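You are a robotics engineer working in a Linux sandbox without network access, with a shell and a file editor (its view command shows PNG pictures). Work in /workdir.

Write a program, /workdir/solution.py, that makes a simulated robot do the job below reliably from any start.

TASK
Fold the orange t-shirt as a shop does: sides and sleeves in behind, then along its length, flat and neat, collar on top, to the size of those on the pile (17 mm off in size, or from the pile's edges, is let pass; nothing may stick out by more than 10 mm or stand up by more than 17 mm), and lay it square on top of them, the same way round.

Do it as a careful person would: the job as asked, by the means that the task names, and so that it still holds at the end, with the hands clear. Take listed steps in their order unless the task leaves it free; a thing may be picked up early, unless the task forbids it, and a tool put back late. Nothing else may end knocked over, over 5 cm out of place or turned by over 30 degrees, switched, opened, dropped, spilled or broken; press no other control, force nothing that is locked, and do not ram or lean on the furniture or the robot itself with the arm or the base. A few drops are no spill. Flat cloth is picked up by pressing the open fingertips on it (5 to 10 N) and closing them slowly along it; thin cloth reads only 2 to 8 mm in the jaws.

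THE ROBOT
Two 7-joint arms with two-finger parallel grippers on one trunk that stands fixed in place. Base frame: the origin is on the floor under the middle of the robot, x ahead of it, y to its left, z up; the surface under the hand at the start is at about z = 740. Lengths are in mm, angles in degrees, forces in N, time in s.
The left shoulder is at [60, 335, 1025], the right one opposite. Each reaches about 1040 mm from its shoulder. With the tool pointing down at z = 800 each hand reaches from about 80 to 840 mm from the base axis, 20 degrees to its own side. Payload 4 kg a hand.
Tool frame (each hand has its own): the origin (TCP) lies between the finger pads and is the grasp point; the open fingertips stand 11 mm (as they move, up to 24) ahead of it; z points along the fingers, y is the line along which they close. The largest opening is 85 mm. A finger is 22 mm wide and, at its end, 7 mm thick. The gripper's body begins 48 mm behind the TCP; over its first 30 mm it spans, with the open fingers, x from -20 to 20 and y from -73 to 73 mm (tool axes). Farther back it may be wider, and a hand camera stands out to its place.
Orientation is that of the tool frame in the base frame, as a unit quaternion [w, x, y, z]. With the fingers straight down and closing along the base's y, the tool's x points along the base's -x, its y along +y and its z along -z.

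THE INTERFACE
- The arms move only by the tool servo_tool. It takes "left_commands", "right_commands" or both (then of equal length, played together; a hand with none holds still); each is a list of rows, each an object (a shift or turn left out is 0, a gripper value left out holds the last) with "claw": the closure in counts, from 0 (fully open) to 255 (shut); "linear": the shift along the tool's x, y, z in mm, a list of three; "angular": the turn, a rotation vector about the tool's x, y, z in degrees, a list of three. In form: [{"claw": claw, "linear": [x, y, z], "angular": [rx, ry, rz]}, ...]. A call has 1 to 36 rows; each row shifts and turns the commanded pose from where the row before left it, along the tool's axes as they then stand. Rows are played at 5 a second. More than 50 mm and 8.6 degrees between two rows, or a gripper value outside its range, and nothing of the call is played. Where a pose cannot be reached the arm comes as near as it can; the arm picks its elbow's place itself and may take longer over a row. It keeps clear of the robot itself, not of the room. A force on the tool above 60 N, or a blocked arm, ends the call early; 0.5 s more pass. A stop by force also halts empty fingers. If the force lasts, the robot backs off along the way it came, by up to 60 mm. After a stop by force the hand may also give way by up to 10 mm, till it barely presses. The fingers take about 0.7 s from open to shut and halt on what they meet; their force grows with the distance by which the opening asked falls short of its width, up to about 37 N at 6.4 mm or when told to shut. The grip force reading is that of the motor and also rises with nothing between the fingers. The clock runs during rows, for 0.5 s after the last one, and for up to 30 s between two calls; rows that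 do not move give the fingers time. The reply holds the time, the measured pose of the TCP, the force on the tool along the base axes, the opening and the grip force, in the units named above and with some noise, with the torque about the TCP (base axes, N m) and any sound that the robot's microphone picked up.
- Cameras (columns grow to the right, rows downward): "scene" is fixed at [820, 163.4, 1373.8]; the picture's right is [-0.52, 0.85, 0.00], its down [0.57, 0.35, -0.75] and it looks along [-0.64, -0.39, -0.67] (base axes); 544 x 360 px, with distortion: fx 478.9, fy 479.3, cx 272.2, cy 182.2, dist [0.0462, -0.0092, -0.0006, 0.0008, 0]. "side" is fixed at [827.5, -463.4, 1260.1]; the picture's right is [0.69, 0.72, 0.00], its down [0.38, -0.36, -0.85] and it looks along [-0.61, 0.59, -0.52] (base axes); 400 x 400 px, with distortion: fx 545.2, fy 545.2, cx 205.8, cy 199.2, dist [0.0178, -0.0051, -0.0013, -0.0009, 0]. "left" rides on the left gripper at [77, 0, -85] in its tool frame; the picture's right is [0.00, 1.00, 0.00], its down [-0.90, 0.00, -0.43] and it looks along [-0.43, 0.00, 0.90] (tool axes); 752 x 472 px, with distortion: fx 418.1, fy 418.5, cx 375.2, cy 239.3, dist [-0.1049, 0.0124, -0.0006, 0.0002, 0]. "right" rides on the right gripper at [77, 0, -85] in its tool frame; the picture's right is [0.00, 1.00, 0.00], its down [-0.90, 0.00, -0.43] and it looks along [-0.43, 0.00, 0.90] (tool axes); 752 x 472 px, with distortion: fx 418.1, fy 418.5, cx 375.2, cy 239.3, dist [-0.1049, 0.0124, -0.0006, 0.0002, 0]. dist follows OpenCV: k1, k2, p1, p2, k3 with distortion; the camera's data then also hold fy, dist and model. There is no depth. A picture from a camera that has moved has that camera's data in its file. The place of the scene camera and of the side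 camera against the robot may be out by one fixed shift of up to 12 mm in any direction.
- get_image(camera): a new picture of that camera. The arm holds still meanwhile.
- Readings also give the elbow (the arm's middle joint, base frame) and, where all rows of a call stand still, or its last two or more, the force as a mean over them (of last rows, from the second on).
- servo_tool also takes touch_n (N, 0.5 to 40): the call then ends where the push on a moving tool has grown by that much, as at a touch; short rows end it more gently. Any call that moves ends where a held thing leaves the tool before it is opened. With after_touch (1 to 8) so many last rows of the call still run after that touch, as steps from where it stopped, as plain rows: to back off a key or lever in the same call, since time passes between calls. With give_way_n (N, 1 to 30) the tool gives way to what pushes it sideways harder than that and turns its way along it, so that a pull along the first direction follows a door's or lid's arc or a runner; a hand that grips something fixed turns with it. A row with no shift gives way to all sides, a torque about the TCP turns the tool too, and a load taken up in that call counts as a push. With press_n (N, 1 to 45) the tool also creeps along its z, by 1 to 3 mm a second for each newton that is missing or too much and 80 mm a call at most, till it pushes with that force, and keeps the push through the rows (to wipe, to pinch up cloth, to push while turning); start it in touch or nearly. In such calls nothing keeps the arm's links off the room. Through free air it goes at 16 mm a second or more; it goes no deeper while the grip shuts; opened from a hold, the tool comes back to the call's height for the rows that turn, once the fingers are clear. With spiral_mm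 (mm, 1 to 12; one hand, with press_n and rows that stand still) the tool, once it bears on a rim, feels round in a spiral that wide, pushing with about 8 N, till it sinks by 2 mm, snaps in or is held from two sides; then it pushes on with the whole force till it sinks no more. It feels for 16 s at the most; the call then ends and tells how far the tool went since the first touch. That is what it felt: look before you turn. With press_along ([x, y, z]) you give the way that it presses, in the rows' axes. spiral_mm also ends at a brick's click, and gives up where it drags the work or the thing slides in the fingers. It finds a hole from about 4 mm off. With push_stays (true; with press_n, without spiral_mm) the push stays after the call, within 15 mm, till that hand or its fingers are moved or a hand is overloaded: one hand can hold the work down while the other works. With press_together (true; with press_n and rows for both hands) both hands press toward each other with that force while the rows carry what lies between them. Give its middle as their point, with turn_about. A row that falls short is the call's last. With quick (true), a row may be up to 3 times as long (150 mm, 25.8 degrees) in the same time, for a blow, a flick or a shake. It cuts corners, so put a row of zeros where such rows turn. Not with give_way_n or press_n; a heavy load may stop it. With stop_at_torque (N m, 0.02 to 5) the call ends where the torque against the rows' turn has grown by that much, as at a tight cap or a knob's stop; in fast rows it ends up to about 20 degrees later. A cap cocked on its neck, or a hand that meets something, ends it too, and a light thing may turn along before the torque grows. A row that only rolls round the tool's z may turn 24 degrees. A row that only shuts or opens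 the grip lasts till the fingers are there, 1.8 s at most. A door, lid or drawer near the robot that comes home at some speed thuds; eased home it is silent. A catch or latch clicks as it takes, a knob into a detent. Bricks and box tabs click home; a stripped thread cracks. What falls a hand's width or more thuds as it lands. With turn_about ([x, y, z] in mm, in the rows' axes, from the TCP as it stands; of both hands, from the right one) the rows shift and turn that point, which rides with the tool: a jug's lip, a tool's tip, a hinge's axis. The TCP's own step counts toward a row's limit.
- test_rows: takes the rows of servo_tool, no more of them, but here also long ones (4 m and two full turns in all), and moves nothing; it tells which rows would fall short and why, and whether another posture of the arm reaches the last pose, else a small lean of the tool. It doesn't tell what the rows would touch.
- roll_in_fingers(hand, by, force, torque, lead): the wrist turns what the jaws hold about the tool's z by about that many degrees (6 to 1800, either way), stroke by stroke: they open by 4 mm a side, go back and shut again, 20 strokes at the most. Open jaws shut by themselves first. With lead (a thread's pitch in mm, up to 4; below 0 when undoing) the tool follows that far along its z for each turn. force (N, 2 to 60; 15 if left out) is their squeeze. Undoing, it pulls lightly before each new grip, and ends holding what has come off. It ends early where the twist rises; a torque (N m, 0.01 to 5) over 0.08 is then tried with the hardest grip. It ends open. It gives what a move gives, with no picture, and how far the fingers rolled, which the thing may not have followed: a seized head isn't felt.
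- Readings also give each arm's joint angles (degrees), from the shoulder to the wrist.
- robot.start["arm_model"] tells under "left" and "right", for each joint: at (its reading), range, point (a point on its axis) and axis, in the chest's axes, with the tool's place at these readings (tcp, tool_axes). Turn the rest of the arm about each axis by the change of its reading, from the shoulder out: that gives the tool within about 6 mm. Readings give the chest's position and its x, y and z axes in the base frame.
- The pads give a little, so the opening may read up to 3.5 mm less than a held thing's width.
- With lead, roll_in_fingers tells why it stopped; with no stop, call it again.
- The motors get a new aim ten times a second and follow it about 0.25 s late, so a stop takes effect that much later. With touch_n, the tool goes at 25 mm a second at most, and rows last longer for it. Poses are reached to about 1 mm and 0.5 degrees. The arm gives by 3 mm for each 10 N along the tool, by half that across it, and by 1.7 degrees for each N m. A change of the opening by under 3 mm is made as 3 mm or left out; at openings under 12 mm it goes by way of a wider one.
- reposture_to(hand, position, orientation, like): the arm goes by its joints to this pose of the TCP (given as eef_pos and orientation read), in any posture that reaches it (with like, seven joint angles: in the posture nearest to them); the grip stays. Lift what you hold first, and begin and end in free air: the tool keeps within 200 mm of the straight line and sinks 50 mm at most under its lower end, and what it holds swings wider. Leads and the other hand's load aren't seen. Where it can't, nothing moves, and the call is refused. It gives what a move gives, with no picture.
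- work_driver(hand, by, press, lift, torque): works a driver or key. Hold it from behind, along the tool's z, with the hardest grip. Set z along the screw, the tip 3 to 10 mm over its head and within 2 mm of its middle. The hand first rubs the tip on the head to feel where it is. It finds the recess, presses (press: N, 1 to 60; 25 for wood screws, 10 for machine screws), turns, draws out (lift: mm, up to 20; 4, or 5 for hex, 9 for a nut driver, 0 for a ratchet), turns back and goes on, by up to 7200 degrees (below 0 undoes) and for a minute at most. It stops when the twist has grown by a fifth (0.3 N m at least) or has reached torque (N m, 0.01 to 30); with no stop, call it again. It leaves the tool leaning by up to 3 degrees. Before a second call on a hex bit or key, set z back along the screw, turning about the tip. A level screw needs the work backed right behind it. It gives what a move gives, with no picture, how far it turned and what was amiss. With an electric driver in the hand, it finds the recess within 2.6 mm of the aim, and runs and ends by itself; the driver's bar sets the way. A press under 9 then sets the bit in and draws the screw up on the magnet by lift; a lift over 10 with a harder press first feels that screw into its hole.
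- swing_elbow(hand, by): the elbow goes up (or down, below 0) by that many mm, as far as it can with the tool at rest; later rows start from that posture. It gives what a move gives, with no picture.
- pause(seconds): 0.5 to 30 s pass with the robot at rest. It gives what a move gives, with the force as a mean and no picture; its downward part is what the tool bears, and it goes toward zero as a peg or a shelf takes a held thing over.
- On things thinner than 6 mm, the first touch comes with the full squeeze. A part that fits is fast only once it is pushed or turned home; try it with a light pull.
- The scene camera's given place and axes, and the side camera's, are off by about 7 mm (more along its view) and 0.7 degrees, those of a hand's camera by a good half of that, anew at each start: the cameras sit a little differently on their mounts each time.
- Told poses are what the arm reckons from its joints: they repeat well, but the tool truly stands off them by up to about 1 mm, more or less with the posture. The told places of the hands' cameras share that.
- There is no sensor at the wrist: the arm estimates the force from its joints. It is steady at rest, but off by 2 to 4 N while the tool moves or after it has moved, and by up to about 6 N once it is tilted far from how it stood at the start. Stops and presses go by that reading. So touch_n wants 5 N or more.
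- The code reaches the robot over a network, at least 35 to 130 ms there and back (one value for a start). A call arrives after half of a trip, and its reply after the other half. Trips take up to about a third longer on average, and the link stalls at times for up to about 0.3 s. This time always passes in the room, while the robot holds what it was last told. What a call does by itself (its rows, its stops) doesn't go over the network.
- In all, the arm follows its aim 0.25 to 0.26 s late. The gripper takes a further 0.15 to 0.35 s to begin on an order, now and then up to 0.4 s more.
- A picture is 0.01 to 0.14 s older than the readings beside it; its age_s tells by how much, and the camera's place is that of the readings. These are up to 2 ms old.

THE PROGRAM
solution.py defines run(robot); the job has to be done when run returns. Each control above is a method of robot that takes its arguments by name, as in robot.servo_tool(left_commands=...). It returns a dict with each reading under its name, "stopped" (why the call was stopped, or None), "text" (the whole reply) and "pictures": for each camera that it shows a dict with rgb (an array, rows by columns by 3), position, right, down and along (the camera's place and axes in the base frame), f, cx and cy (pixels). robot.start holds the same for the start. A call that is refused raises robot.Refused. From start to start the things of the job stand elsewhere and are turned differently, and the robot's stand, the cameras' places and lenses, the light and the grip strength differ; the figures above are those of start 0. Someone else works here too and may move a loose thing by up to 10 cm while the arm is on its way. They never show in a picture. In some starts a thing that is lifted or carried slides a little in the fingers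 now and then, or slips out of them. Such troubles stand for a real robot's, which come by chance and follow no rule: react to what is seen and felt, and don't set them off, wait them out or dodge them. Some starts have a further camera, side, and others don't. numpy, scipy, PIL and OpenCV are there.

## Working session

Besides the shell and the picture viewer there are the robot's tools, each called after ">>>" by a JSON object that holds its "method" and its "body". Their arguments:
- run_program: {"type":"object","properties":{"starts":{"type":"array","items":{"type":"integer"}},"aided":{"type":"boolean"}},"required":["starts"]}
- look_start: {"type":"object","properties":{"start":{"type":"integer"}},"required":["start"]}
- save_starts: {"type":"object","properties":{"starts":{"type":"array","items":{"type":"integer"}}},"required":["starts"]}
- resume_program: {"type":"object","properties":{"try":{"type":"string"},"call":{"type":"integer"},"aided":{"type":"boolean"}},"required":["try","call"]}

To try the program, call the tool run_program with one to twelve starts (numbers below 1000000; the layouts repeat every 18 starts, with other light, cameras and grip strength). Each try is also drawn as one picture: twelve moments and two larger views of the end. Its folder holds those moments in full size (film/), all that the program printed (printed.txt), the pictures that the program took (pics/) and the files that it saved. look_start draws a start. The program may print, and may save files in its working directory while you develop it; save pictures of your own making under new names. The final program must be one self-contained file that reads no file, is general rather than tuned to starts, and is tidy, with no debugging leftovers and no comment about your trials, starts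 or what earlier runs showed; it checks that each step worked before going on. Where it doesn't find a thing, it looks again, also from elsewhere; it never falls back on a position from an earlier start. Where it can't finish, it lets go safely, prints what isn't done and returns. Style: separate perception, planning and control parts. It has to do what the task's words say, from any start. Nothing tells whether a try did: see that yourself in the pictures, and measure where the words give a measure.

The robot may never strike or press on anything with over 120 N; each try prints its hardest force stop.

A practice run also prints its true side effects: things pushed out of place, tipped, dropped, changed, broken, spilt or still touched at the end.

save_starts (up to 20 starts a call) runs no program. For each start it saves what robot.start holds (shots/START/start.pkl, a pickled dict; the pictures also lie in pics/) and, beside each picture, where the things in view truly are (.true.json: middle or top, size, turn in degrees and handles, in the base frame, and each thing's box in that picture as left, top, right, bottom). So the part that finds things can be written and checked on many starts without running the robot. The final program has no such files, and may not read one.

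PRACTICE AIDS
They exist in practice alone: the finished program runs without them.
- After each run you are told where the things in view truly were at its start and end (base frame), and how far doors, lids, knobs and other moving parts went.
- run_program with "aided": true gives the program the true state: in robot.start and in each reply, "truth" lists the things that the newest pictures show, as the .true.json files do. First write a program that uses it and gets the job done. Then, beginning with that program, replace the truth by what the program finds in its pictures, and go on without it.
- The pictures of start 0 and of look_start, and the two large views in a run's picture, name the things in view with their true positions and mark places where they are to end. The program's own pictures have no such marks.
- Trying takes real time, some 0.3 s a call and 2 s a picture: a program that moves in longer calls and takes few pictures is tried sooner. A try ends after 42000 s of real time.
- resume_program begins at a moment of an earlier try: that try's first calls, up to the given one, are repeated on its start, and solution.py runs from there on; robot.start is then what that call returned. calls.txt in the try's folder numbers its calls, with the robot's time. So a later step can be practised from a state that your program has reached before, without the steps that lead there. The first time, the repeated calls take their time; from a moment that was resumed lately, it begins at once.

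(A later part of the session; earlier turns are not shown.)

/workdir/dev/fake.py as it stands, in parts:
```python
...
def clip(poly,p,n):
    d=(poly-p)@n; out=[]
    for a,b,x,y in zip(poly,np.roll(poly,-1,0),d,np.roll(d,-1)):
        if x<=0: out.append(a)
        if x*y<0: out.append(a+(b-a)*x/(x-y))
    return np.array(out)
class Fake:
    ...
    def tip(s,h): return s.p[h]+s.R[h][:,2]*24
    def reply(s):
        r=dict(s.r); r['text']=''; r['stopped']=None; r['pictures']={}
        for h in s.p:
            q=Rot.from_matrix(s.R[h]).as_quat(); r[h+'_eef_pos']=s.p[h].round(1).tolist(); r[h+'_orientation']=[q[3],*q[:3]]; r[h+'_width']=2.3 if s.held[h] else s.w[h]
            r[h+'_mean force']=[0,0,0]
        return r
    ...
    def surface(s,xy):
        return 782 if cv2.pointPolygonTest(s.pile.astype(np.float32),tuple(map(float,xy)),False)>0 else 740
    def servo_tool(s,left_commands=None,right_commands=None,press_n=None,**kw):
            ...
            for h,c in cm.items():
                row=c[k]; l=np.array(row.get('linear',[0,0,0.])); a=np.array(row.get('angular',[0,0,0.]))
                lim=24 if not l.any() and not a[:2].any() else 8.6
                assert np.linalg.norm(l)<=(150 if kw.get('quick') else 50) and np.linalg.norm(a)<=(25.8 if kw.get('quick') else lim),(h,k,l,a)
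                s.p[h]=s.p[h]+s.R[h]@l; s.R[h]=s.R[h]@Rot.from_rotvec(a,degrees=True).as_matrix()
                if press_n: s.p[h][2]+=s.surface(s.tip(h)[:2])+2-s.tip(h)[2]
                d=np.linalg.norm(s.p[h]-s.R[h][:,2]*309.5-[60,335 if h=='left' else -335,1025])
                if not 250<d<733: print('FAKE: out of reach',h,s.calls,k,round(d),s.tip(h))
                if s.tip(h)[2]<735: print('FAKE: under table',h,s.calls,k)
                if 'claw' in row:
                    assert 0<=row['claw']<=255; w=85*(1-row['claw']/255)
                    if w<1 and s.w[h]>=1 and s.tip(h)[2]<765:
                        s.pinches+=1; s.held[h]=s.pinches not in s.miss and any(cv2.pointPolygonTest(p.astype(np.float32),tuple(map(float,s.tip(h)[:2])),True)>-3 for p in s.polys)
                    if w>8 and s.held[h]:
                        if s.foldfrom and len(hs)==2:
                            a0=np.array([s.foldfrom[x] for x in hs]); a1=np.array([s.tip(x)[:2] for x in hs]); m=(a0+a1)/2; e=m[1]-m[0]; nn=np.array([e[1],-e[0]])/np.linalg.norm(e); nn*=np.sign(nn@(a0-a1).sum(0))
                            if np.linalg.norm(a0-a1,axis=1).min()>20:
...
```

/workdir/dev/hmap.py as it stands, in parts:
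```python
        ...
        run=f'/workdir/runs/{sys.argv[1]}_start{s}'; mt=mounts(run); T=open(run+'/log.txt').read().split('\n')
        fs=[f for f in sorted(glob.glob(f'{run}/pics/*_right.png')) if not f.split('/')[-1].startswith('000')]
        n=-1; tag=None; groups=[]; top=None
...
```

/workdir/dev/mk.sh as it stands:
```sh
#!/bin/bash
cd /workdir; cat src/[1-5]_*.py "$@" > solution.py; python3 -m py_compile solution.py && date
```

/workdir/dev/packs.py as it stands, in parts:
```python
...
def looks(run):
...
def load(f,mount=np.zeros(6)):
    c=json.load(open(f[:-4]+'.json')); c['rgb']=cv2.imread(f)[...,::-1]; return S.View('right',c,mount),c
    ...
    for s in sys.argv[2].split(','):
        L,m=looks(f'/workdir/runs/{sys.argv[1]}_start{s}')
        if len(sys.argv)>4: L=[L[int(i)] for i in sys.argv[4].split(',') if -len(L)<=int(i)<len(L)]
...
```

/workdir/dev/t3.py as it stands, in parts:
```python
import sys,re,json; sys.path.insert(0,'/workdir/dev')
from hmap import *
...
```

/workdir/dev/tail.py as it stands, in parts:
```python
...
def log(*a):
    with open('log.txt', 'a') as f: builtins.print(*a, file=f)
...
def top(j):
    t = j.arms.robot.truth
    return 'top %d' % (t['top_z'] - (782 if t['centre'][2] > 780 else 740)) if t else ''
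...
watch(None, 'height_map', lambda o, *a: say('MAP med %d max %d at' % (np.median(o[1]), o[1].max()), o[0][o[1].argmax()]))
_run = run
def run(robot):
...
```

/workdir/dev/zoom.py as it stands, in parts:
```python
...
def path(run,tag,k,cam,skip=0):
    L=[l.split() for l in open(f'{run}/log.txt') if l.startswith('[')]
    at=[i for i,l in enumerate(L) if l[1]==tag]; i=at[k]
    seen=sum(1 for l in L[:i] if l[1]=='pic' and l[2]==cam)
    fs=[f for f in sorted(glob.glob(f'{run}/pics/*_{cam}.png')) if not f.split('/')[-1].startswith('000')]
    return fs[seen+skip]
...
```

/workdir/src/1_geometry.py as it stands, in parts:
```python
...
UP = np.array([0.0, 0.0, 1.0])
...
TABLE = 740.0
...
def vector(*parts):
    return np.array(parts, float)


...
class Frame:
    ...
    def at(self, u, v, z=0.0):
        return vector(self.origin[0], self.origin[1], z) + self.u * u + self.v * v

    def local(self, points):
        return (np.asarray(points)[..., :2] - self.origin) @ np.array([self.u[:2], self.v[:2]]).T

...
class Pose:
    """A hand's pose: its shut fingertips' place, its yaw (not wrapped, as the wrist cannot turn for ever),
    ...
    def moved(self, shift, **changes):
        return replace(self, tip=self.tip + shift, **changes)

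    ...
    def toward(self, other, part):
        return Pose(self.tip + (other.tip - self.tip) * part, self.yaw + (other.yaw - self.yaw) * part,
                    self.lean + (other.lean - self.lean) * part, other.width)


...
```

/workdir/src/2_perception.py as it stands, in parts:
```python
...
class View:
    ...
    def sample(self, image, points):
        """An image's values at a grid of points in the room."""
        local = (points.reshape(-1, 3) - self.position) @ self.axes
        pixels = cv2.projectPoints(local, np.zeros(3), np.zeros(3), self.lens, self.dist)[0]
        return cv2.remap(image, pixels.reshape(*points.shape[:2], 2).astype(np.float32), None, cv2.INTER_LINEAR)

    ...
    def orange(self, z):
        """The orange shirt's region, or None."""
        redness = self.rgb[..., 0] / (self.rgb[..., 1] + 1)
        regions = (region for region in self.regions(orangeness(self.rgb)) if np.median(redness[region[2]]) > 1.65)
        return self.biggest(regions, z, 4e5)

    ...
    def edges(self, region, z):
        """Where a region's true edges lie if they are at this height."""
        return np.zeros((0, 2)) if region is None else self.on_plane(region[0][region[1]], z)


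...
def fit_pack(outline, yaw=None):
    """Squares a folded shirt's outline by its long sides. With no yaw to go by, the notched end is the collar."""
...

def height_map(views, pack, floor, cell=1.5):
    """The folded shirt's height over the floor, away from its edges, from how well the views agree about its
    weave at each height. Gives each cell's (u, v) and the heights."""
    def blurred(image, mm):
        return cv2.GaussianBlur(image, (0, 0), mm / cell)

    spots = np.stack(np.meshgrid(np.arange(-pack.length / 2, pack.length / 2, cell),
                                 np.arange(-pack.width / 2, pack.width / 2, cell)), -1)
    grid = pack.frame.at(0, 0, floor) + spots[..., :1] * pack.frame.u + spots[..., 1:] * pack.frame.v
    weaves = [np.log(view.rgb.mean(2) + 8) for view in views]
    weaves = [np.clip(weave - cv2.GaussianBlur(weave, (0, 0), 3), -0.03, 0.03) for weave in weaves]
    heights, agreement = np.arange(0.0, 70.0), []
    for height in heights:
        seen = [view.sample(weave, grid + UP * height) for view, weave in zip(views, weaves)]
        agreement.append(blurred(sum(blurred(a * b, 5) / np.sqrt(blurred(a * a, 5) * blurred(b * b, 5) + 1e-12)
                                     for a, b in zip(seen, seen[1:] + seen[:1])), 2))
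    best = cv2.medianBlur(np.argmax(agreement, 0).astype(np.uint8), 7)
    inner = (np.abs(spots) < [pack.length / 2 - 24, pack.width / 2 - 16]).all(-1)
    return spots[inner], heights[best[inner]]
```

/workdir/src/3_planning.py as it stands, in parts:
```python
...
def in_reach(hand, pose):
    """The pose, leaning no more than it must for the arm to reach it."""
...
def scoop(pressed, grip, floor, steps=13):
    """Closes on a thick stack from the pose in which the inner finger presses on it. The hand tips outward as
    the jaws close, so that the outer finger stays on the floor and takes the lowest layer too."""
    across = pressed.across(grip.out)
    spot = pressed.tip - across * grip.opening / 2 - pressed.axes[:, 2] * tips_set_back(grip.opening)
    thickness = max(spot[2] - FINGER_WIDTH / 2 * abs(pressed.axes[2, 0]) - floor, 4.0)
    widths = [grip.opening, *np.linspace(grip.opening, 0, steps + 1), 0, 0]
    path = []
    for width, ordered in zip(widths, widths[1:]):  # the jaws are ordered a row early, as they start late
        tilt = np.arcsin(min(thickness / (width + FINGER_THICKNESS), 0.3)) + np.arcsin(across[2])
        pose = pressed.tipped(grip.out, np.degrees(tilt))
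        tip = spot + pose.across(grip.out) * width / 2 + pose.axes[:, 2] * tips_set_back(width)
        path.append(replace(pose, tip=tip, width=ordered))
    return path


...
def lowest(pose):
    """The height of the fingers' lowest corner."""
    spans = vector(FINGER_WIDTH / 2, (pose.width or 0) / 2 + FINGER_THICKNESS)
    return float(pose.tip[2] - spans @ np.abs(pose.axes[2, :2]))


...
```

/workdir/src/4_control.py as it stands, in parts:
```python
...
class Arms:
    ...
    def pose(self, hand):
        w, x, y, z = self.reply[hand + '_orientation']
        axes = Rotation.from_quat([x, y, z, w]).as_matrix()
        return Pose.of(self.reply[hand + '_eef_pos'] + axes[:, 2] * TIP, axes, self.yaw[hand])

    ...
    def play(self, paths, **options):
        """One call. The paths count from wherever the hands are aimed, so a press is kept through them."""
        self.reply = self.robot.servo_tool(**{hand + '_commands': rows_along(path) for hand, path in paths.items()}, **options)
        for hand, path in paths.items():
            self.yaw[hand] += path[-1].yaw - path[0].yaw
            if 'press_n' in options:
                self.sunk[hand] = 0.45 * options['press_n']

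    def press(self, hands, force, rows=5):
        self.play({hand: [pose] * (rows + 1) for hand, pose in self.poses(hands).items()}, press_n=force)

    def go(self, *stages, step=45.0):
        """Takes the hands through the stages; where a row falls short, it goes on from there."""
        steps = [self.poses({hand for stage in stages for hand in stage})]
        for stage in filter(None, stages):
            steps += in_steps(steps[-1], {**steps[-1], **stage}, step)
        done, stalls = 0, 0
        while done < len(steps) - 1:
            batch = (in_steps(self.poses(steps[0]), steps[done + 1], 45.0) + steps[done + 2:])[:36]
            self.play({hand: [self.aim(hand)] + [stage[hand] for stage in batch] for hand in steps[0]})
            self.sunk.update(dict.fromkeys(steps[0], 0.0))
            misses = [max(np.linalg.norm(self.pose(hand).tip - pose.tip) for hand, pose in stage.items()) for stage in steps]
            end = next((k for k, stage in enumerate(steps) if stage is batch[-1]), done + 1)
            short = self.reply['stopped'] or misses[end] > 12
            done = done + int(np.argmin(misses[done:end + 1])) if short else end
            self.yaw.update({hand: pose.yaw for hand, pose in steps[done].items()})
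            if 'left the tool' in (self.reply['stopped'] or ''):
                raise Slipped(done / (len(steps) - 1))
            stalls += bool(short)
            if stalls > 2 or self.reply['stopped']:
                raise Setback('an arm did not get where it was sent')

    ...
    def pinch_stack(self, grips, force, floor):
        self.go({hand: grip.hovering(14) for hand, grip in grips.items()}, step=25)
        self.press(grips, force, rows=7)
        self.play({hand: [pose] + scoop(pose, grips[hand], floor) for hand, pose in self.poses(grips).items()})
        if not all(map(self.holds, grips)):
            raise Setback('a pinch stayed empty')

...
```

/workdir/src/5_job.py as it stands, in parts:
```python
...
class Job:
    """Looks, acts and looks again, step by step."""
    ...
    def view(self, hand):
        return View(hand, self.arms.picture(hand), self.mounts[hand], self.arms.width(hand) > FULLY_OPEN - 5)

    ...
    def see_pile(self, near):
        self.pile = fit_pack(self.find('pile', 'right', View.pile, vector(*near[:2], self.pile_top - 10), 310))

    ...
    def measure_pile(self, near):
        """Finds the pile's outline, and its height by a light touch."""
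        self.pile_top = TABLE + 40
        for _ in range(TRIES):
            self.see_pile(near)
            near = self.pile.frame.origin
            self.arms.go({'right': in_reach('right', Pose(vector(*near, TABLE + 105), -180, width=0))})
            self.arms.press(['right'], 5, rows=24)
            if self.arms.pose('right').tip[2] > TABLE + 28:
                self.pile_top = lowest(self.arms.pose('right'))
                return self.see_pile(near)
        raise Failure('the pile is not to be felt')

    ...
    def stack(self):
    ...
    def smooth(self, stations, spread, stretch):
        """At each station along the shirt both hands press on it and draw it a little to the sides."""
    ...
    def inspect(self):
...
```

View /workdir/view/a.png

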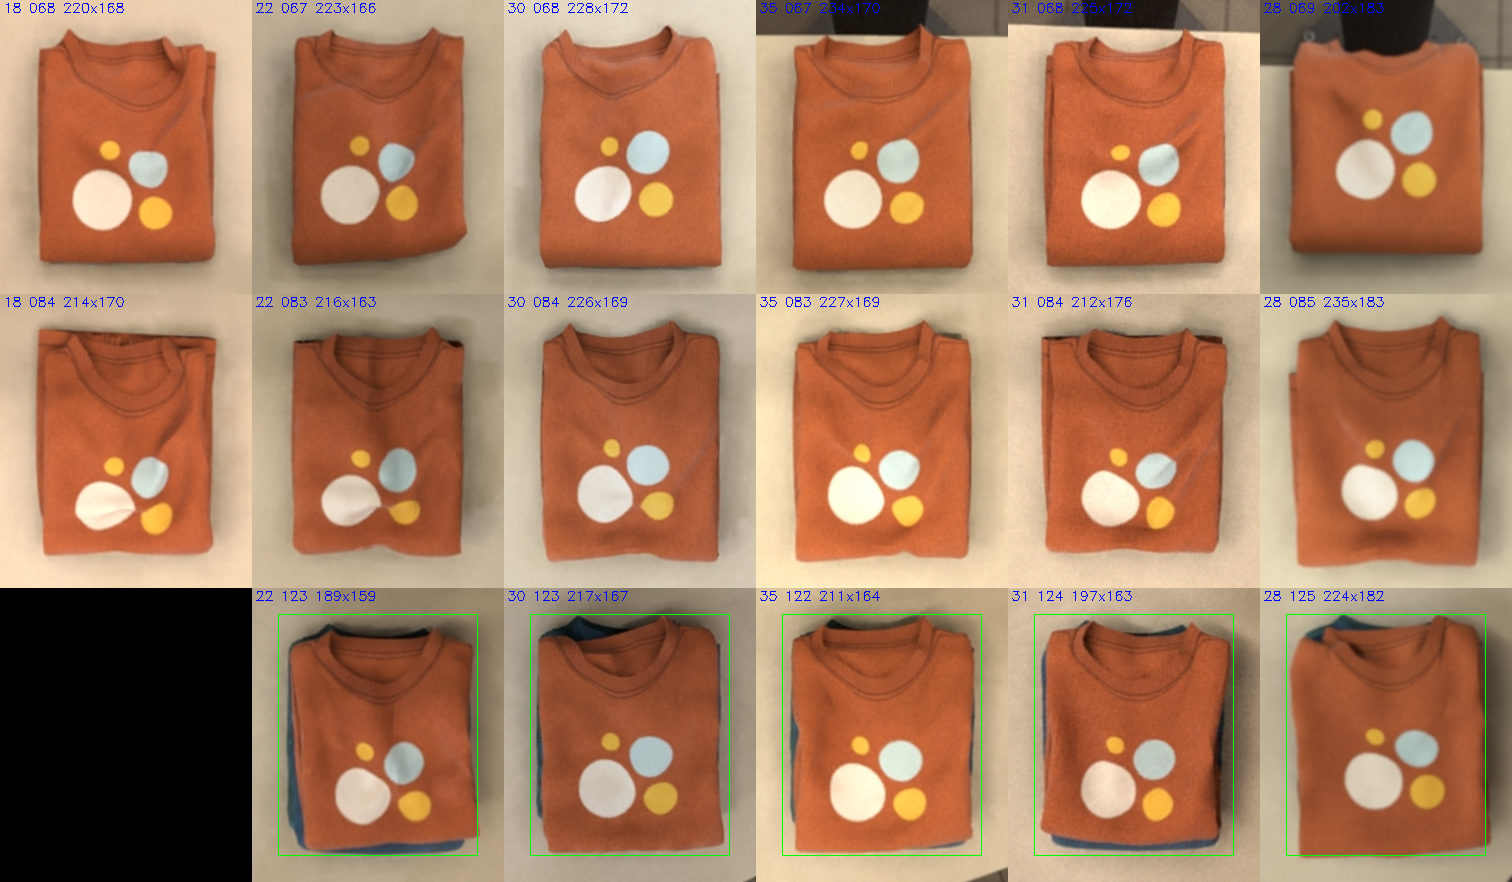

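```bash
cd /workdir; cat > dev/maps.py <<'E'
"""maps.py RUN starts: height maps of each inspection (3 right pictures from the PACK look on)"""
import sys,glob,re; sys.path.insert(0,'/workdir'); sys.path.insert(0,'/workdir/dev')
import numpy as np, cv2, solution as S, packs
from dataclasses import replace
cols=[]
for s in sys.argv[2].split(','):
    run=f'/workdir/runs/{sys.argv[1]}_start{s}'; L,m=packs.looks(run); fs=sorted(glob.glob(f'{run}/pics/*_right.png')); col=[]
    for f,p,pile in L:
        if np.linalg.norm(p[0].origin-pile[0].origin)>80: continue
        i=fs.index(f); vs=[packs.load(g,m['right'])[0] for g in fs[i+1:i+4]]
        if len(vs)<3: continue
        pk=S.fit_pack(vs[0].edges(vs[0].orange(793),793),p[0].yaw)
        sp,h=S.height_map(vs,pk,782); loc=S.height_map(vs,replace(pk,length=pk.length+60,width=pk.width+44),782)
        print(s,'%.0fx%.0f med %d max %d'%(pk.length,pk.width,np.median(h),h.max()),sp[h.argmax()].round())
        nu=len(np.unique(loc[0][:,0])); H=loc[1].reshape(-1,nu).T[::-1,::-1]
        im=cv2.resize(cv2.applyColorMap(np.clip(H*5,0,255).astype(np.uint8),cv2.COLORMAP_TURBO),(240,280),interpolation=cv2.INTER_NEAREST)
        col+=[packs.top(f,p,pile,1,m['right']),im]
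    cols.append(col)
n=max(map(len,cols)); z=np.zeros((280,240,3),np.uint8)
cv2.imwrite('/workdir/view/a.png',np.hstack([np.vstack(c+[z]*(n-len(c))) for c in cols]))
E
python3 dev/maps.py 010 22,30,35,31,28
```

```text
MAP med 31 max 60 at [-1.6 69.2]
MAP med 30 max 69 at [ 41.9 -78.8]
22 207x174 med 31 max 60 [-2. 69.]
MAP med 25 max 69 at [ 17.4 -69.7]
MAP med 24 max 69 at [ 24.9 -75.2]
30 223x172 med 25 max 69 [ 17. -70.]
MAP med 28 max 69 at [ 44.2 -70.2]
MAP med 26 max 69 at [-89.3 -59.2]
35 224x173 med 28 max 69 [ 44. -70.]
MAP med 27 max 53 at [-77.2 -61.8]
MAP med 25 max 69 at [ 98.3 -22.3]
31 211x175 med 27 max 53 [-77. -62.]
MAP med 23 max 32 at [-42.5  17.8]
MAP med 22 max 69 at [104.5 -26.7]
28 226x183 med 23 max 32 [-43.  18.]
```

View /workdir/view/a.png

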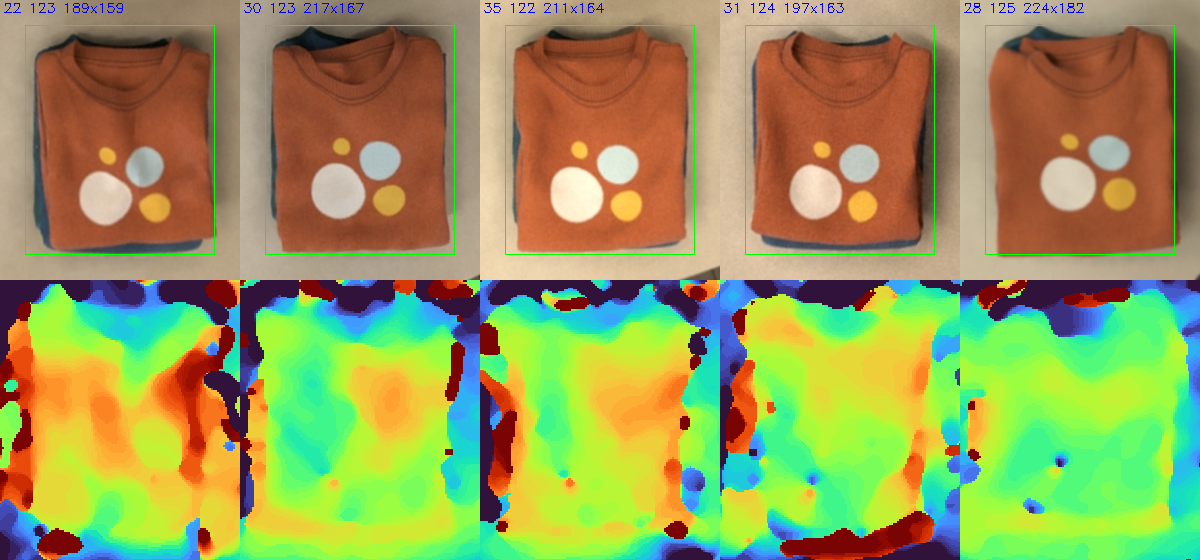

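```bash
cd /workdir; python3 - <<'E'
p='src/2_perception.py'; s=open(p).read()
a=s.index('def height_map')
s=s[:a]+'''def height_map(views, pack, floor, cell=1.5):
    """The folded shirt's height over the floor, from how well the views agree about its weave at each height.
    Gives the (u, v) and the height of each cell about which they agree well."""
    def blurred(image, mm):
        return cv2.GaussianBlur(image, (0, 0), mm / cell)

    def weave_of(view):
        region, light = view.orange(floor), np.log(view.rgb.mean(2) + 8)
        inside = 0 if region is None else cv2.erode(region[2].astype(np.uint8), np.ones((9, 9), np.uint8))
        return np.clip(light - cv2.GaussianBlur(light, (0, 0), 3), -0.03, 0.03) * inside

    spots = np.stack(np.meshgrid(np.arange(-pack.length / 2, pack.length / 2, cell),
                                 np.arange(-pack.width / 2, pack.width / 2, cell)), -1)
    grid = pack.frame.at(0, 0, floor) + spots[..., :1] * pack.frame.u + spots[..., 1:] * pack.frame.v
    weaves, heights, agreement = list(map(weave_of, views)), np.arange(0.0, 70.0), []
    for height in heights:
        seen = [view.sample(weave, grid + UP * height) for view, weave in zip(views, weaves)]
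        agreement.append(np.mean([blurred(a * b, 5) / np.sqrt((blurred(a * a, 5) + 2e-6) * (blurred(b * b, 5) + 2e-6))
                                  for a, b in zip(seen, seen[1:] + seen[:1])], 0))
    best = cv2.medianBlur(np.argmax(agreement, 0).astype(np.uint8), 7)
    peak = np.take_along_axis(np.array(agreement), best[None].astype(int), 0)[0]
    sure = cv2.morphologyEx((peak > 0.6 * np.median(peak)).astype(np.uint8), cv2.MORPH_OPEN, np.ones((7, 7), np.uint8)) > 0
    sure &= (np.abs(spots) < [pack.length / 2 - 10, pack.width / 2 - 8]).all(-1)
    return spots[sure], heights[best[sure]]


'''
open(p,'w').write(s)
p='dev/maps.py'; s=open(p).read()
s=s.replace("; loc=S.height_map(vs,replace(pk,length=pk.length+60,width=pk.width+44),782)","")
s=s.replace("""        nu=len(np.unique(loc[0][:,0])); H=loc[1].reshape(-1,nu).T[::-1,::-1]
""","""        q=pile[0].local(pk.frame.at(0,0)+sp[:,:1]*pk.frame.u+sp[:,1:]*pk.frame.v); H=np.zeros((140,120)); H[np.clip((140-q[:,0])/2,0,139).astype(int),np.clip((120-q[:,1])/2,0,119).astype(int)]=h
""").replace("import numpy as np, cv2, solution as S, packs","import numpy as np, cv2, solution as S, packs\nS.say=lambda *a:0")
open(p,'w').write(s)
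E
dev/mk.sh dev/tail.py; time python3 dev/maps.py 010 22,30,35,31,28
```

```text
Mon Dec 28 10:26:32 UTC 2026
22 207x174 med 30 max 49 [ 37. -63.]
30 223x172 med 25 max 39 [-50.  19.]
35 224x173 med 28 max 43 [-52.  23.]
31 211x175 med 27 max 44 [-28. -59.]
28 226x183 med 23 max 34 [-43.  18.]
real	0m3.918s
user	0m3.998s
sys	0m0.108s
```

View /workdir/view/a.png

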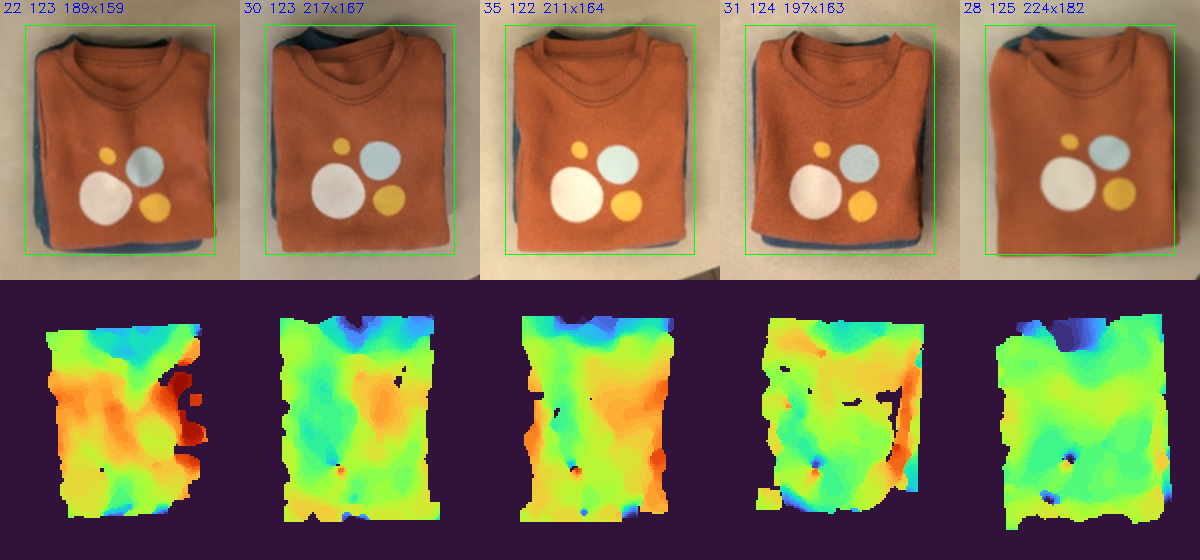

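```bash
cd /workdir; python3 - <<'E'
def sub(p,a,b):
    s=open(p).read(); assert s.count(a)==1,(p,a,s.count(a)); open(p,'w').write(s.replace(a,b))
sub('src/2_perception.py',"np.uint8), 7)\n    peak","np.uint8), 11)\n    peak")
sub('src/4_control.py',"""    def go(self, *stages""","""    def feel(self, hand, depth):
        \"\"\"Lowers a hand till it touches something. Gives the height of that, or None.\"\"\"
        self.play({hand: [self.pose(hand).moved(-UP * way) for way in np.arange(0, depth, 3.0)]}, touch_n=7)
        return lowest(self.pose(hand)) if self.reply['stopped'] else None

    def go(self, *stages""")
sub('src/5_job.py',"""            self.arms.go({'right': in_reach('right', Pose(vector(*near, TABLE + 105), -180, width=0))})
            self.arms.press(['right'], 5, rows=24)
            if self.arms.pose('right').tip[2] > TABLE + 28:
                self.pile_top = lowest(self.arms.pose('right'))
                return self.see_pile(near)
""","""            self.arms.go({'right': in_reach('right', Pose(vector(*near, TABLE + 100), -180, width=0))})
            top = self.arms.feel('right', 88)
            if top is not None:
                self.pile_top = top
                return self.see_pile(near)
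""")
sub('src/3_planning.py',"""        path.append(replace(pose, tip=tip, width=ordered))
    return path
""","""        path.append(replace(pose, tip=tip, width=ordered))
    return [pressed, pressed.toward(path[0], 0.5), *path]
""")
sub('src/4_control.py',"{hand: [pose] + scoop(pose, grips[hand], floor)","{hand: scoop(pose, grips[hand], floor)")
sub('src/4_control.py',"self.press(grips, force, rows=7)","self.press(grips, force, rows=10)")
s=open('dev/tail.py').read()
s=s.replace("_run = run","""PILES = [(442,-524),(451,-435),(385,-452),(403,-472),(408,-445),(484,-319),(435,-431),(357,-230),(425,-360),(493,-341),(570,-417),(503,-468),(410,-430),(537,-482),(414,-329),(465,-445),(545,-359),(437,-347)]
def layout(j): return int(np.linalg.norm(np.array(PILES) - j.pile.frame.origin, axis=1).argmin())
_run = run""")
open('dev/tail.py','w').write(s)
open('dev/var.py','w').write('''

def _finish(j):
    A, B, C = ((0, 55, -55), 55, 12), ((0, 55, -55), 42, 18), ((0, 60, -60), 68, 8)
    plan = {0: (A, C), 4: (B, C), 12: (C, B), 11: (A, B), 7: (B, A), 15: (C, A)}[layout(j)]
    j.inspect()
    for p in plan:
        print('SMOOTH', p); j.smooth(*p); j.inspect()
Job.finish = _finish
''')
s=open('dev/fake.py').read()
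s=s.replace("                if s.tip(h)[2]<735","                if kw.get('touch_n') and s.tip(h)[2]<=s.surface(s.tip(h)[:2]): r=s.reply(); r['stopped']='touch'; return r\n                if s.tip(h)[2]<735")
open('dev/fake.py','w').write(s)
E
dev/mk.sh dev/tail.py dev/var.py; python3 dev/fake.py 0 7 2>&1 | tail -30
```

```text
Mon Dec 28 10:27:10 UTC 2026
PACK [354.6  -4.3] -178.0  256 x 195 
PACK [478.4  23.4] -0.1  255 x 195 
PACK [-0.4 -0.4] 0.1  257 x 196 
MAP med 15 max 60 at [24.4 44.4]
SMOOTH ((0, 55, -55), 55, 12)
PACK [-0.3 -0.4] 0.1  257 x 196 
MAP med 16 max 69 at [ 86.1 -33.4]
SMOOTH ((0, 60, -60), 68, 8)
PACK [-0.1 -0.3] 0.1  257 x 196 
MAP med 15 max 69 at [-37.1  56.3]
The folded shirt lies on the pile.
i1.00 i1.00 i1.00 i1.00 i1.00 l0.00 l0.00 a0.00
FAKE end: on pile frame [-127.9  -97.7] [127.9  97.3] t=209 calls=142
== start 7
STOP 14 measure_pile touch
FOLDS [290.   50.9] 0.1 -1 [ 80.2 106.2]
FOLDS [289.3  47.6] 0.5 -1 1 [ 77.7 107. ] [98.7 90.4]
PACK [354.5  56. ] 178.3  255 x 195 
PACK [477.8  70.8] -0.0  254 x 196 
PACK [-1.1 -0.4] -0.0  257 x 196 
MAP med 16 max 69 at [ 71.  -47.2]
SMOOTH ((0, 55, -55), 42, 18)
PACK [-1.2 -0.5] 0.0  257 x 196 
MAP med 17 max 60 at [-83.6   2.4]
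SMOOTH ((0, 55, -55), 55, 12)
PACK [-1.1 -0.5] 0.0  257 x 196 
MAP med 16 max 69 at [-77.6  42.9]
The folded shirt lies on the pile.
i1.00 i1.00 i1.00 i1.00 i1.00 l0.00 l0.00 a0.00 i1.00 i1.00 i1.00 i1.00 i1.00 l0.00 l0.00 a0.00
FAKE end: on pile frame [-128.5  -98.2] [127.2  97.4] t=201 calls=142
```

>>> {"method": "run_program", "body": {"starts": [36,40,48,29,25,33], "aided": true}}

```text
start 36: the program ran to its end; ended at 265 s after 136 calls; force stops 0; side effects: none; picture: runs/011_start36/film.png
truly, at the start (base frame, mm): orange t-shirt middle [488.0, -122.0, 742.0], its own corners (two of the hem, then the upper outer ends) [[292.0, -329.0, 742.0], [229.0, -2.0, 742.0], [553.0, 148.0, 743.0], [648.0, -348.0, 743.0]], the middle of its top edge [687.0, -83.0, 742.0], 100% lying open; folded blue t-shirt middle [442.0, -524.0, 771.0], turned -120.0 degrees; folded teal t-shirt middle [450.0, -521.0, 750.0], turned -123.0 degrees; glazed planter middle [835.0, 390.0, 825.0], turned -90.0 degrees
truly, at the end (base frame, mm): orange t-shirt middle [435.0, -528.0, 794.0], its own corners (two of the hem, then the upper outer ends) [[524.0, -538.0, 794.0], [492.0, -578.0, 791.0], [438.0, -574.0, 790.0], [489.0, -501.0, 790.0]], the middle of its top edge [523.0, -592.0, 783.0], 27% lying open; folded blue t-shirt middle [442.0, -524.0, 771.0], turned -120.0 degrees; folded teal t-shirt middle [450.0, -521.0, 750.0], turned -123.0 degrees; glazed planter middle [835.0, 390.0, 825.0], turned -90.0 degrees
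STOP 14 measure_pile stopped in row 24 (right hand): the force on the tool changed by as mu
FOLDS [287.6  -0.2] 0.2 1 [81.3 91.3]
FOLDS [286.   -2.2] -0.2 1 -1 [81.1 93.3] [94.1 93. ]
PACK [359.5 -10.2] 179.8  228 x 185 top 39
PACK [486.9  13.8] 2.8  228 x 184 top 39
PACK [ 1.1 -5.5] 0.4  224 x 193 top 39
MAP med 32 max 45 at [23.  33.8]
SMOOTH ((0, 55, -55), 55, 12)
PACK [ 3.6 -5. ] -0.3  226 x 193 top 35
MAP med 30 max 41 at [11.5 32.5]
SMOOTH ((0, 60, -60), 68, 8)
PACK [ 3.8 -5.2] -1.2  228 x 191 top 35
MAP med 29 max 40 at [15.1 25.8]
The folded shirt lies on the pile.
i1.00 i1.00 i1.00 i0.84 i0.84 l0.00 l0.00 a0.00

start 40: the program ran to its end; ended at 249 s after 137 calls; force stops 0; side effects: none; picture: runs/011_start40/film.png
truly, at the start (base frame, mm): orange t-shirt middle [484.0, -41.0, 742.0], its own corners (two of the hem, then the upper outer ends) [[276.0, -236.0, 742.0], [233.0, 94.0, 742.0], [566.0, 224.0, 743.0], [630.0, -277.0, 743.0]], the middle of its top edge [685.0, -15.0, 742.0], 100% lying open; folded blue t-shirt middle [407.0, -445.0, 771.0], turned -102.0 degrees; folded teal t-shirt middle [417.0, -446.0, 750.0], turned -105.0 degrees
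truly, at the end (base frame, mm): orange t-shirt middle [400.0, -439.0, 794.0], its own corners (two of the hem, then the upper outer ends) [[478.0, -419.0, 791.0], [465.0, -479.0, 791.0], [450.0, -408.0, 802.0], [424.0, -354.0, 786.0]], the middle of its top edge [507.0, -467.0, 783.0], 28% lying open; folded blue t-shirt middle [407.0, -445.0, 771.0], turned -102.0 degrees; folded teal t-shirt middle [417.0, -446.0, 750.0], turned -105.0 degrees
STOP 13 measure_pile stopped in row 23 (right hand): the force on the tool changed by as mu
FOLDS [280.4   5.8] -0.7 1 [78.6 90.9]
FOLDS [279.8  -3.5] -0.6 1 -1 [82.3 92.5] [90.  92.2]
PACK [350.1  -2.8] 179.0  234 x 187 top 36
PACK [481.6  25.8] 4.0  236 x 188 top 36
PACK [ 1.3 -1.8] 0.1  231 x 190 top 36
MAP med 29 max 37 at [-67.5 -72.6]
SMOOTH ((0, 55, -55), 42, 18)
PACK [ 4.1 -1.1] 0.5  234 x 191 top 34
MAP med 26 max 36 at [-22.7  70.9]
SMOOTH ((0, 60, -60), 68, 8)
PACK [ 3.9 -1.2] -0.0  236 x 192 top 33
MAP med 28 max 37 at [-32.4  70.3]
The folded shirt lies on the pile.
i1.00 i1.00 i1.00 i1.00 i0.66 l0.00 l0.01 a0.00

start 48: the program ran to its end; ended at 256 s after 139 calls; force stops 0; side effects: none; picture: runs/011_start48/film.png
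truly, at the start (base frame, mm): orange t-shirt middle [501.0, 66.0, 742.0], its own corners (two of the hem, then the upper outer ends) [[254.0, -77.0, 742.0], [287.0, 254.0, 742.0], [641.0, 305.0, 743.0], [590.0, -197.0, 743.0]], the middle of its top edge [703.0, 45.0, 742.0], 100% lying open; folded blue t-shirt middle [410.0, -430.0, 771.0], turned -117.0 degrees; folded teal t-shirt middle [419.0, -426.0, 750.0], turned -120.0 degrees
truly, at the end (base frame, mm): orange t-shirt middle [404.0, -427.0, 792.0], its own corners (two of the hem, then the upper outer ends) [[487.0, -441.0, 795.0], [455.0, -496.0, 790.0], [448.0, -459.0, 786.0], [411.0, -492.0, 795.0]], the middle of its top edge [511.0, -475.0, 783.0], 29% lying open; folded blue t-shirt middle [410.0, -430.0, 771.0], turned -117.0 degrees; folded teal t-shirt middle [419.0, -426.0, 750.0], turned -120.0 degrees
STOP 13 measure_pile stopped in row 22 (right hand): the force on the tool changed by as mu
FOLDS [288.5   4.2] -0.7 -1 [83.5 85.4]
FOLDS [285.9   5.5] -0.5 -1 1 [84.1 85.7] [94.1 95.8]
PACK [354.8  12.8] -178.1  234 x 187 top 32
PACK [472.4  57.9] 8.5  235 x 183 top 35
PACK [ 3.6 -0.4] -0.1  230 x 189 top 33
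MAP med 27 max 38 at [-57.8  73.6]
SMOOTH ((0, 60, -60), 68, 8)
PACK [5.  0.1] -0.7  234 x 191 top 28
MAP med 25 max 31 at [-58.6  72.5]
SMOOTH ((0, 55, -55), 42, 18)
PACK [ 6.8 -0.2] -1.8  237 x 190 top 30
MAP med 24 max 35 at [-77.9  71.3]
The folded shirt lies on the pile.
i1.00 i1.00 i1.00 i0.93 i0.87 l0.00 l0.02 a0.00

start 29: the program ran to its end; ended at 259 s after 139 calls; force stops 0; side effects: none; picture: runs/011_start29/film.png
truly, at the start (base frame, mm): orange t-shirt middle [528.0, 53.0, 742.0], its own corners (two of the hem, then the upper outer ends) [[297.0, -114.0, 742.0], [296.0, 219.0, 742.0], [641.0, 306.0, 743.0], [644.0, -199.0, 743.0]], the middle of its top edge [731.0, 54.0, 742.0], 100% lying open; folded blue t-shirt middle [503.0, -468.0, 771.0], turned -96.0 degrees; folded teal t-shirt middle [513.0, -470.0, 750.0], turned -99.0 degrees
truly, at the end (base frame, mm): orange t-shirt middle [495.0, -466.0, 793.0], its own corners (two of the hem, then the upper outer ends) [[572.0, -448.0, 791.0], [566.0, -515.0, 791.0], [547.0, -451.0, 789.0], [521.0, -527.0, 795.0]], the middle of its top edge [610.0, -475.0, 783.0], 27% lying open; folded blue t-shirt middle [503.0, -468.0, 771.0], turned -96.0 degrees; folded teal t-shirt middle [513.0, -471.0, 750.0], turned -99.0 degrees
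STOP 13 measure_pile stopped in row 23 (right hand): the force on the tool changed by as mu
FOLDS [295.2   5. ] -1.4 -1 [80.5 84.8]
FOLDS [293.6   7.8] -1.4 -1 1 [83.2 84.9] [91.2 98.5]
PACK [359.3  16.1] -177.9  233 x 184 top 35
PACK [470.3  62. ] 6.8  232 x 182 top 38
PACK [ 1.6 -5.2] -2.0  226 x 189 top 34
MAP med 28 max 37 at [-87.6  59.9]
SMOOTH ((0, 55, -55), 55, 12)
PACK [ 3.5 -3.2] -2.5  229 x 191 top 31
MAP med 26 max 35 at [-102.6   32. ]
SMOOTH ((0, 55, -55), 42, 18)
PACK [ 3.3 -0.2] -4.6  233 x 191 top 32
MAP med 24 max 34 at [-92.3  66.4]
The folded shirt lies on the pile.
i1.00 i1.00 i1.00 i0.76 i0.78 l0.00 l0.00 a0.00

start 25: the program ran to its end; ended at 241 s after 136 calls; force stops 0; side effects: none; picture: runs/011_start25/film.png
truly, at the start (base frame, mm): orange t-shirt middle [506.0, 168.0, 742.0], its own corners (two of the hem, then the upper outer ends) [[246.0, 50.0, 742.0], [311.0, 377.0, 742.0], [668.0, 393.0, 743.0], [569.0, -102.0, 743.0]], the middle of its top edge [705.0, 128.0, 742.0], 100% lying open; folded blue t-shirt middle [357.0, -230.0, 771.0], turned -95.0 degrees; folded teal t-shirt middle [367.0, -232.0, 750.0], turned -97.0 degrees
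truly, at the end (base frame, mm): orange t-shirt middle [345.0, -224.0, 793.0], its own corners (two of the hem, then the upper outer ends) [[422.0, -206.0, 790.0], [418.0, -250.0, 790.0], [382.0, -185.0, 794.0], [370.0, -280.0, 795.0]], the middle of its top edge [462.0, -224.0, 783.0], 28% lying open; folded blue t-shirt middle [357.0, -231.0, 771.0], turned -95.0 degrees; folded teal t-shirt middle [367.0, -232.0, 750.0], turned -97.0 degrees
STOP 13 measure_pile stopped in row 22 (right hand): the force on the tool changed by as mu
FOLDS [290.8  51.4] -1.1 -1 [94.1 88.4]
FOLDS [287.9  47.2] 0.4 -1 1 [87.8 89.6] [83.5 90.4]
PACK [355.6  48.4] -179.1  228 x 187 top 36
PACK [468.2  78.9] 3.3  236 x 182 top 38
PACK [-0.3  5.2] 1.7  230 x 186 top 33
MAP med 26 max 33 at [-64.  -35.9]
SMOOTH ((0, 55, -55), 42, 18)
PACK [0.8 7.1] 0.9  235 x 186 top 31
MAP med 24 max 33 at [-92.   68.8]
SMOOTH ((0, 55, -55), 55, 12)
PACK [1.5 7.3] 1.0  236 x 189 top 29
MAP med 23 max 30 at [-98.6 -76.3]
The folded shirt lies on the pile.
i1.00 i1.00 i1.00 i1.00 i0.77 l0.00 l0.00 a0.00

start 33: the program ran to its end; ended at 246 s after 137 calls; force stops 0; side effects: none; picture: runs/011_start33/film.png
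truly, at the start (base frame, mm): orange t-shirt middle [518.0, -46.0, 742.0], its own corners (two of the hem, then the upper outer ends) [[304.0, -234.0, 742.0], [272.0, 97.0, 742.0], [608.0, 216.0, 743.0], [657.0, -286.0, 743.0]], the middle of its top edge [720.0, -27.0, 742.0], 100% lying open; folded blue t-shirt middle [465.0, -445.0, 771.0], turned -65.0 degrees; folded teal t-shirt middle [472.0, -439.0, 750.0], turned -67.0 degrees
truly, at the end (base frame, mm): orange t-shirt middle [456.0, -450.0, 793.0], its own corners (two of the hem, then the upper outer ends) [[504.0, -383.0, 791.0], [528.0, -447.0, 791.0], [474.0, -383.0, 795.0], [472.0, -395.0, 791.0]], the middle of its top edge [560.0, -397.0, 783.0], 28% lying open; folded blue t-shirt middle [465.0, -445.0, 771.0], turned -65.0 degrees; folded teal t-shirt middle [472.0, -439.0, 750.0], turned -67.0 degrees
STOP 13 measure_pile stopped in row 24 (right hand): the force on the tool changed by as mu
FOLDS [284.4   3.1] -0.4 1 [75.8 93.3]
FOLDS [281.7  -1. ] -0.4 1 -1 [79.4 94.1] [98.5 87.5]
PACK [351.1 -13.2] -179.6  233 x 187 top 32
PACK [482.6  20.6] 4.6  238 x 185 top 33
PACK [ 1.8 -3. ] -0.8  236 x 187 top 33
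MAP med 27 max 36 at [-84.9 -78.5]
SMOOTH ((0, 60, -60), 68, 8)
PACK [ 3.1 -2.3] -0.2  237 x 186 top 28
MAP med 26 max 32 at [-13.4 -79.4]
SMOOTH ((0, 55, -55), 55, 12)
PACK [ 3.5 -2.6] 0.4  237 x 186 top 29
MAP med 25 max 32 at [-13.5 -78.2]
The folded shirt lies on the pile.
i1.00 i1.00 i1.00 i1.00 i0.85 l0.00 l0.00 a0.00
```

```bash
cd /workdir; python3 dev/packs.py 011 36,40,48,29,25,33 1.05 0,2,3; for s in 36 40 48 29 25 33; do grep -h "^PILE" runs/011_start$s/log.txt | tail -1 | awk '{print $(NF-2), $(NF-1), $NF}'; done; grep -A4 "measure_pile" runs/011_start36/log.txt | tail -5 | cut -c1-330
```

```text
222.45274061876376 181.5257800783836 777.3502102987392
221.15751784914403 180.4190063419494 778.2640881077366
221.1410252399108 179.43836469273634 779.27214813926
220.25918099796718 179.81458460218482 778.4860040699812
220.67434256704007 180.0232607995602 780.0860480139517
222.1184350808199 182.13129424007033 776.9780062199386
[14] measure_pile t=27.9 real=70 rows=29 stop=stopped in row 24 (right hand): the force on the tool changed by as much as was asked; the commanded pose now lies on the row's line, as far along as the tool got
      left [ 479.7  400.  1050.3] yaw 180 lean [-0.2 -0.2] F [-0.3, 0.6, 3.3] w 85.3 g 0.1 [-6, 16, 4, 83, -1, 81, 10]
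      right [ 441.8 -523.9  777.4] yaw -180 lean [-0.1 -0.2] F [-0.3, 0.2, 2.6] w 0.0 g 21.0 [-9, 37, 26, 109, -26, 39, 51]
      TEXT stopped in row 24 (right hand): the force on the tool changed by as much as was asked; the commanded pose now lies on the row's line, as far along as the tool got
[15] rise t=30.1 real=79 rows=4 stop=None
```

View /workdir/view/a.png

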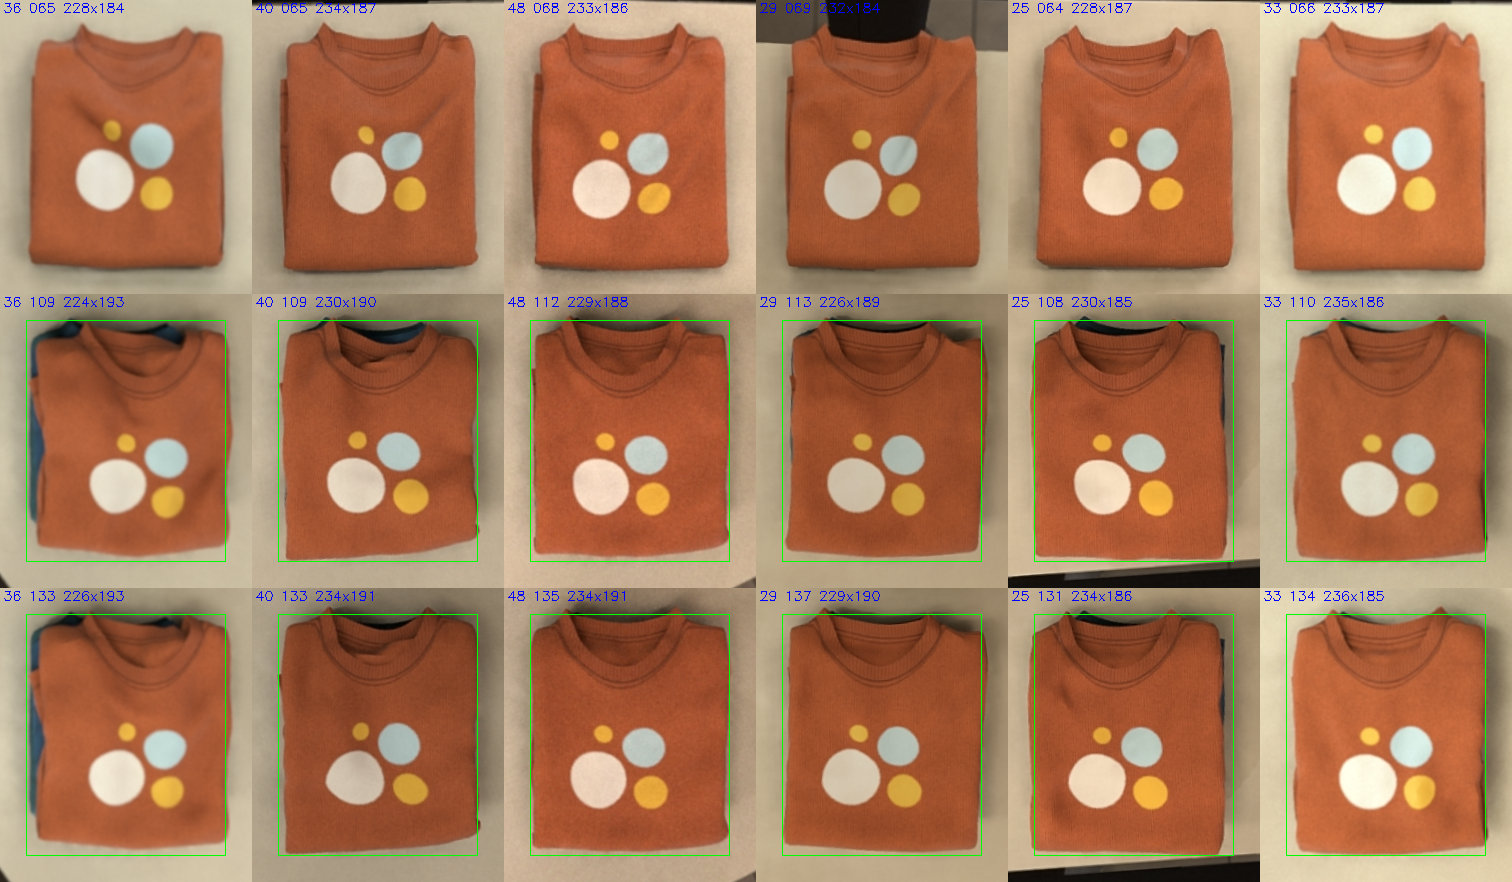

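```bash
cd /workdir; python3 dev/maps.py 011 36,40,48,29,25,33 >/dev/null; python3 - <<'E'
import cv2,numpy as np
a=cv2.imread('/workdir/view/a.png'); cv2.imwrite('/workdir/view/b.png',np.vstack([a[280*k:280*k+280] for k in (1,3,5)]))
E
python3 dev/rows.py 011 500 36,40,48,29,25,33 'let_go:1:left' 3
```

```text
(no output)
```

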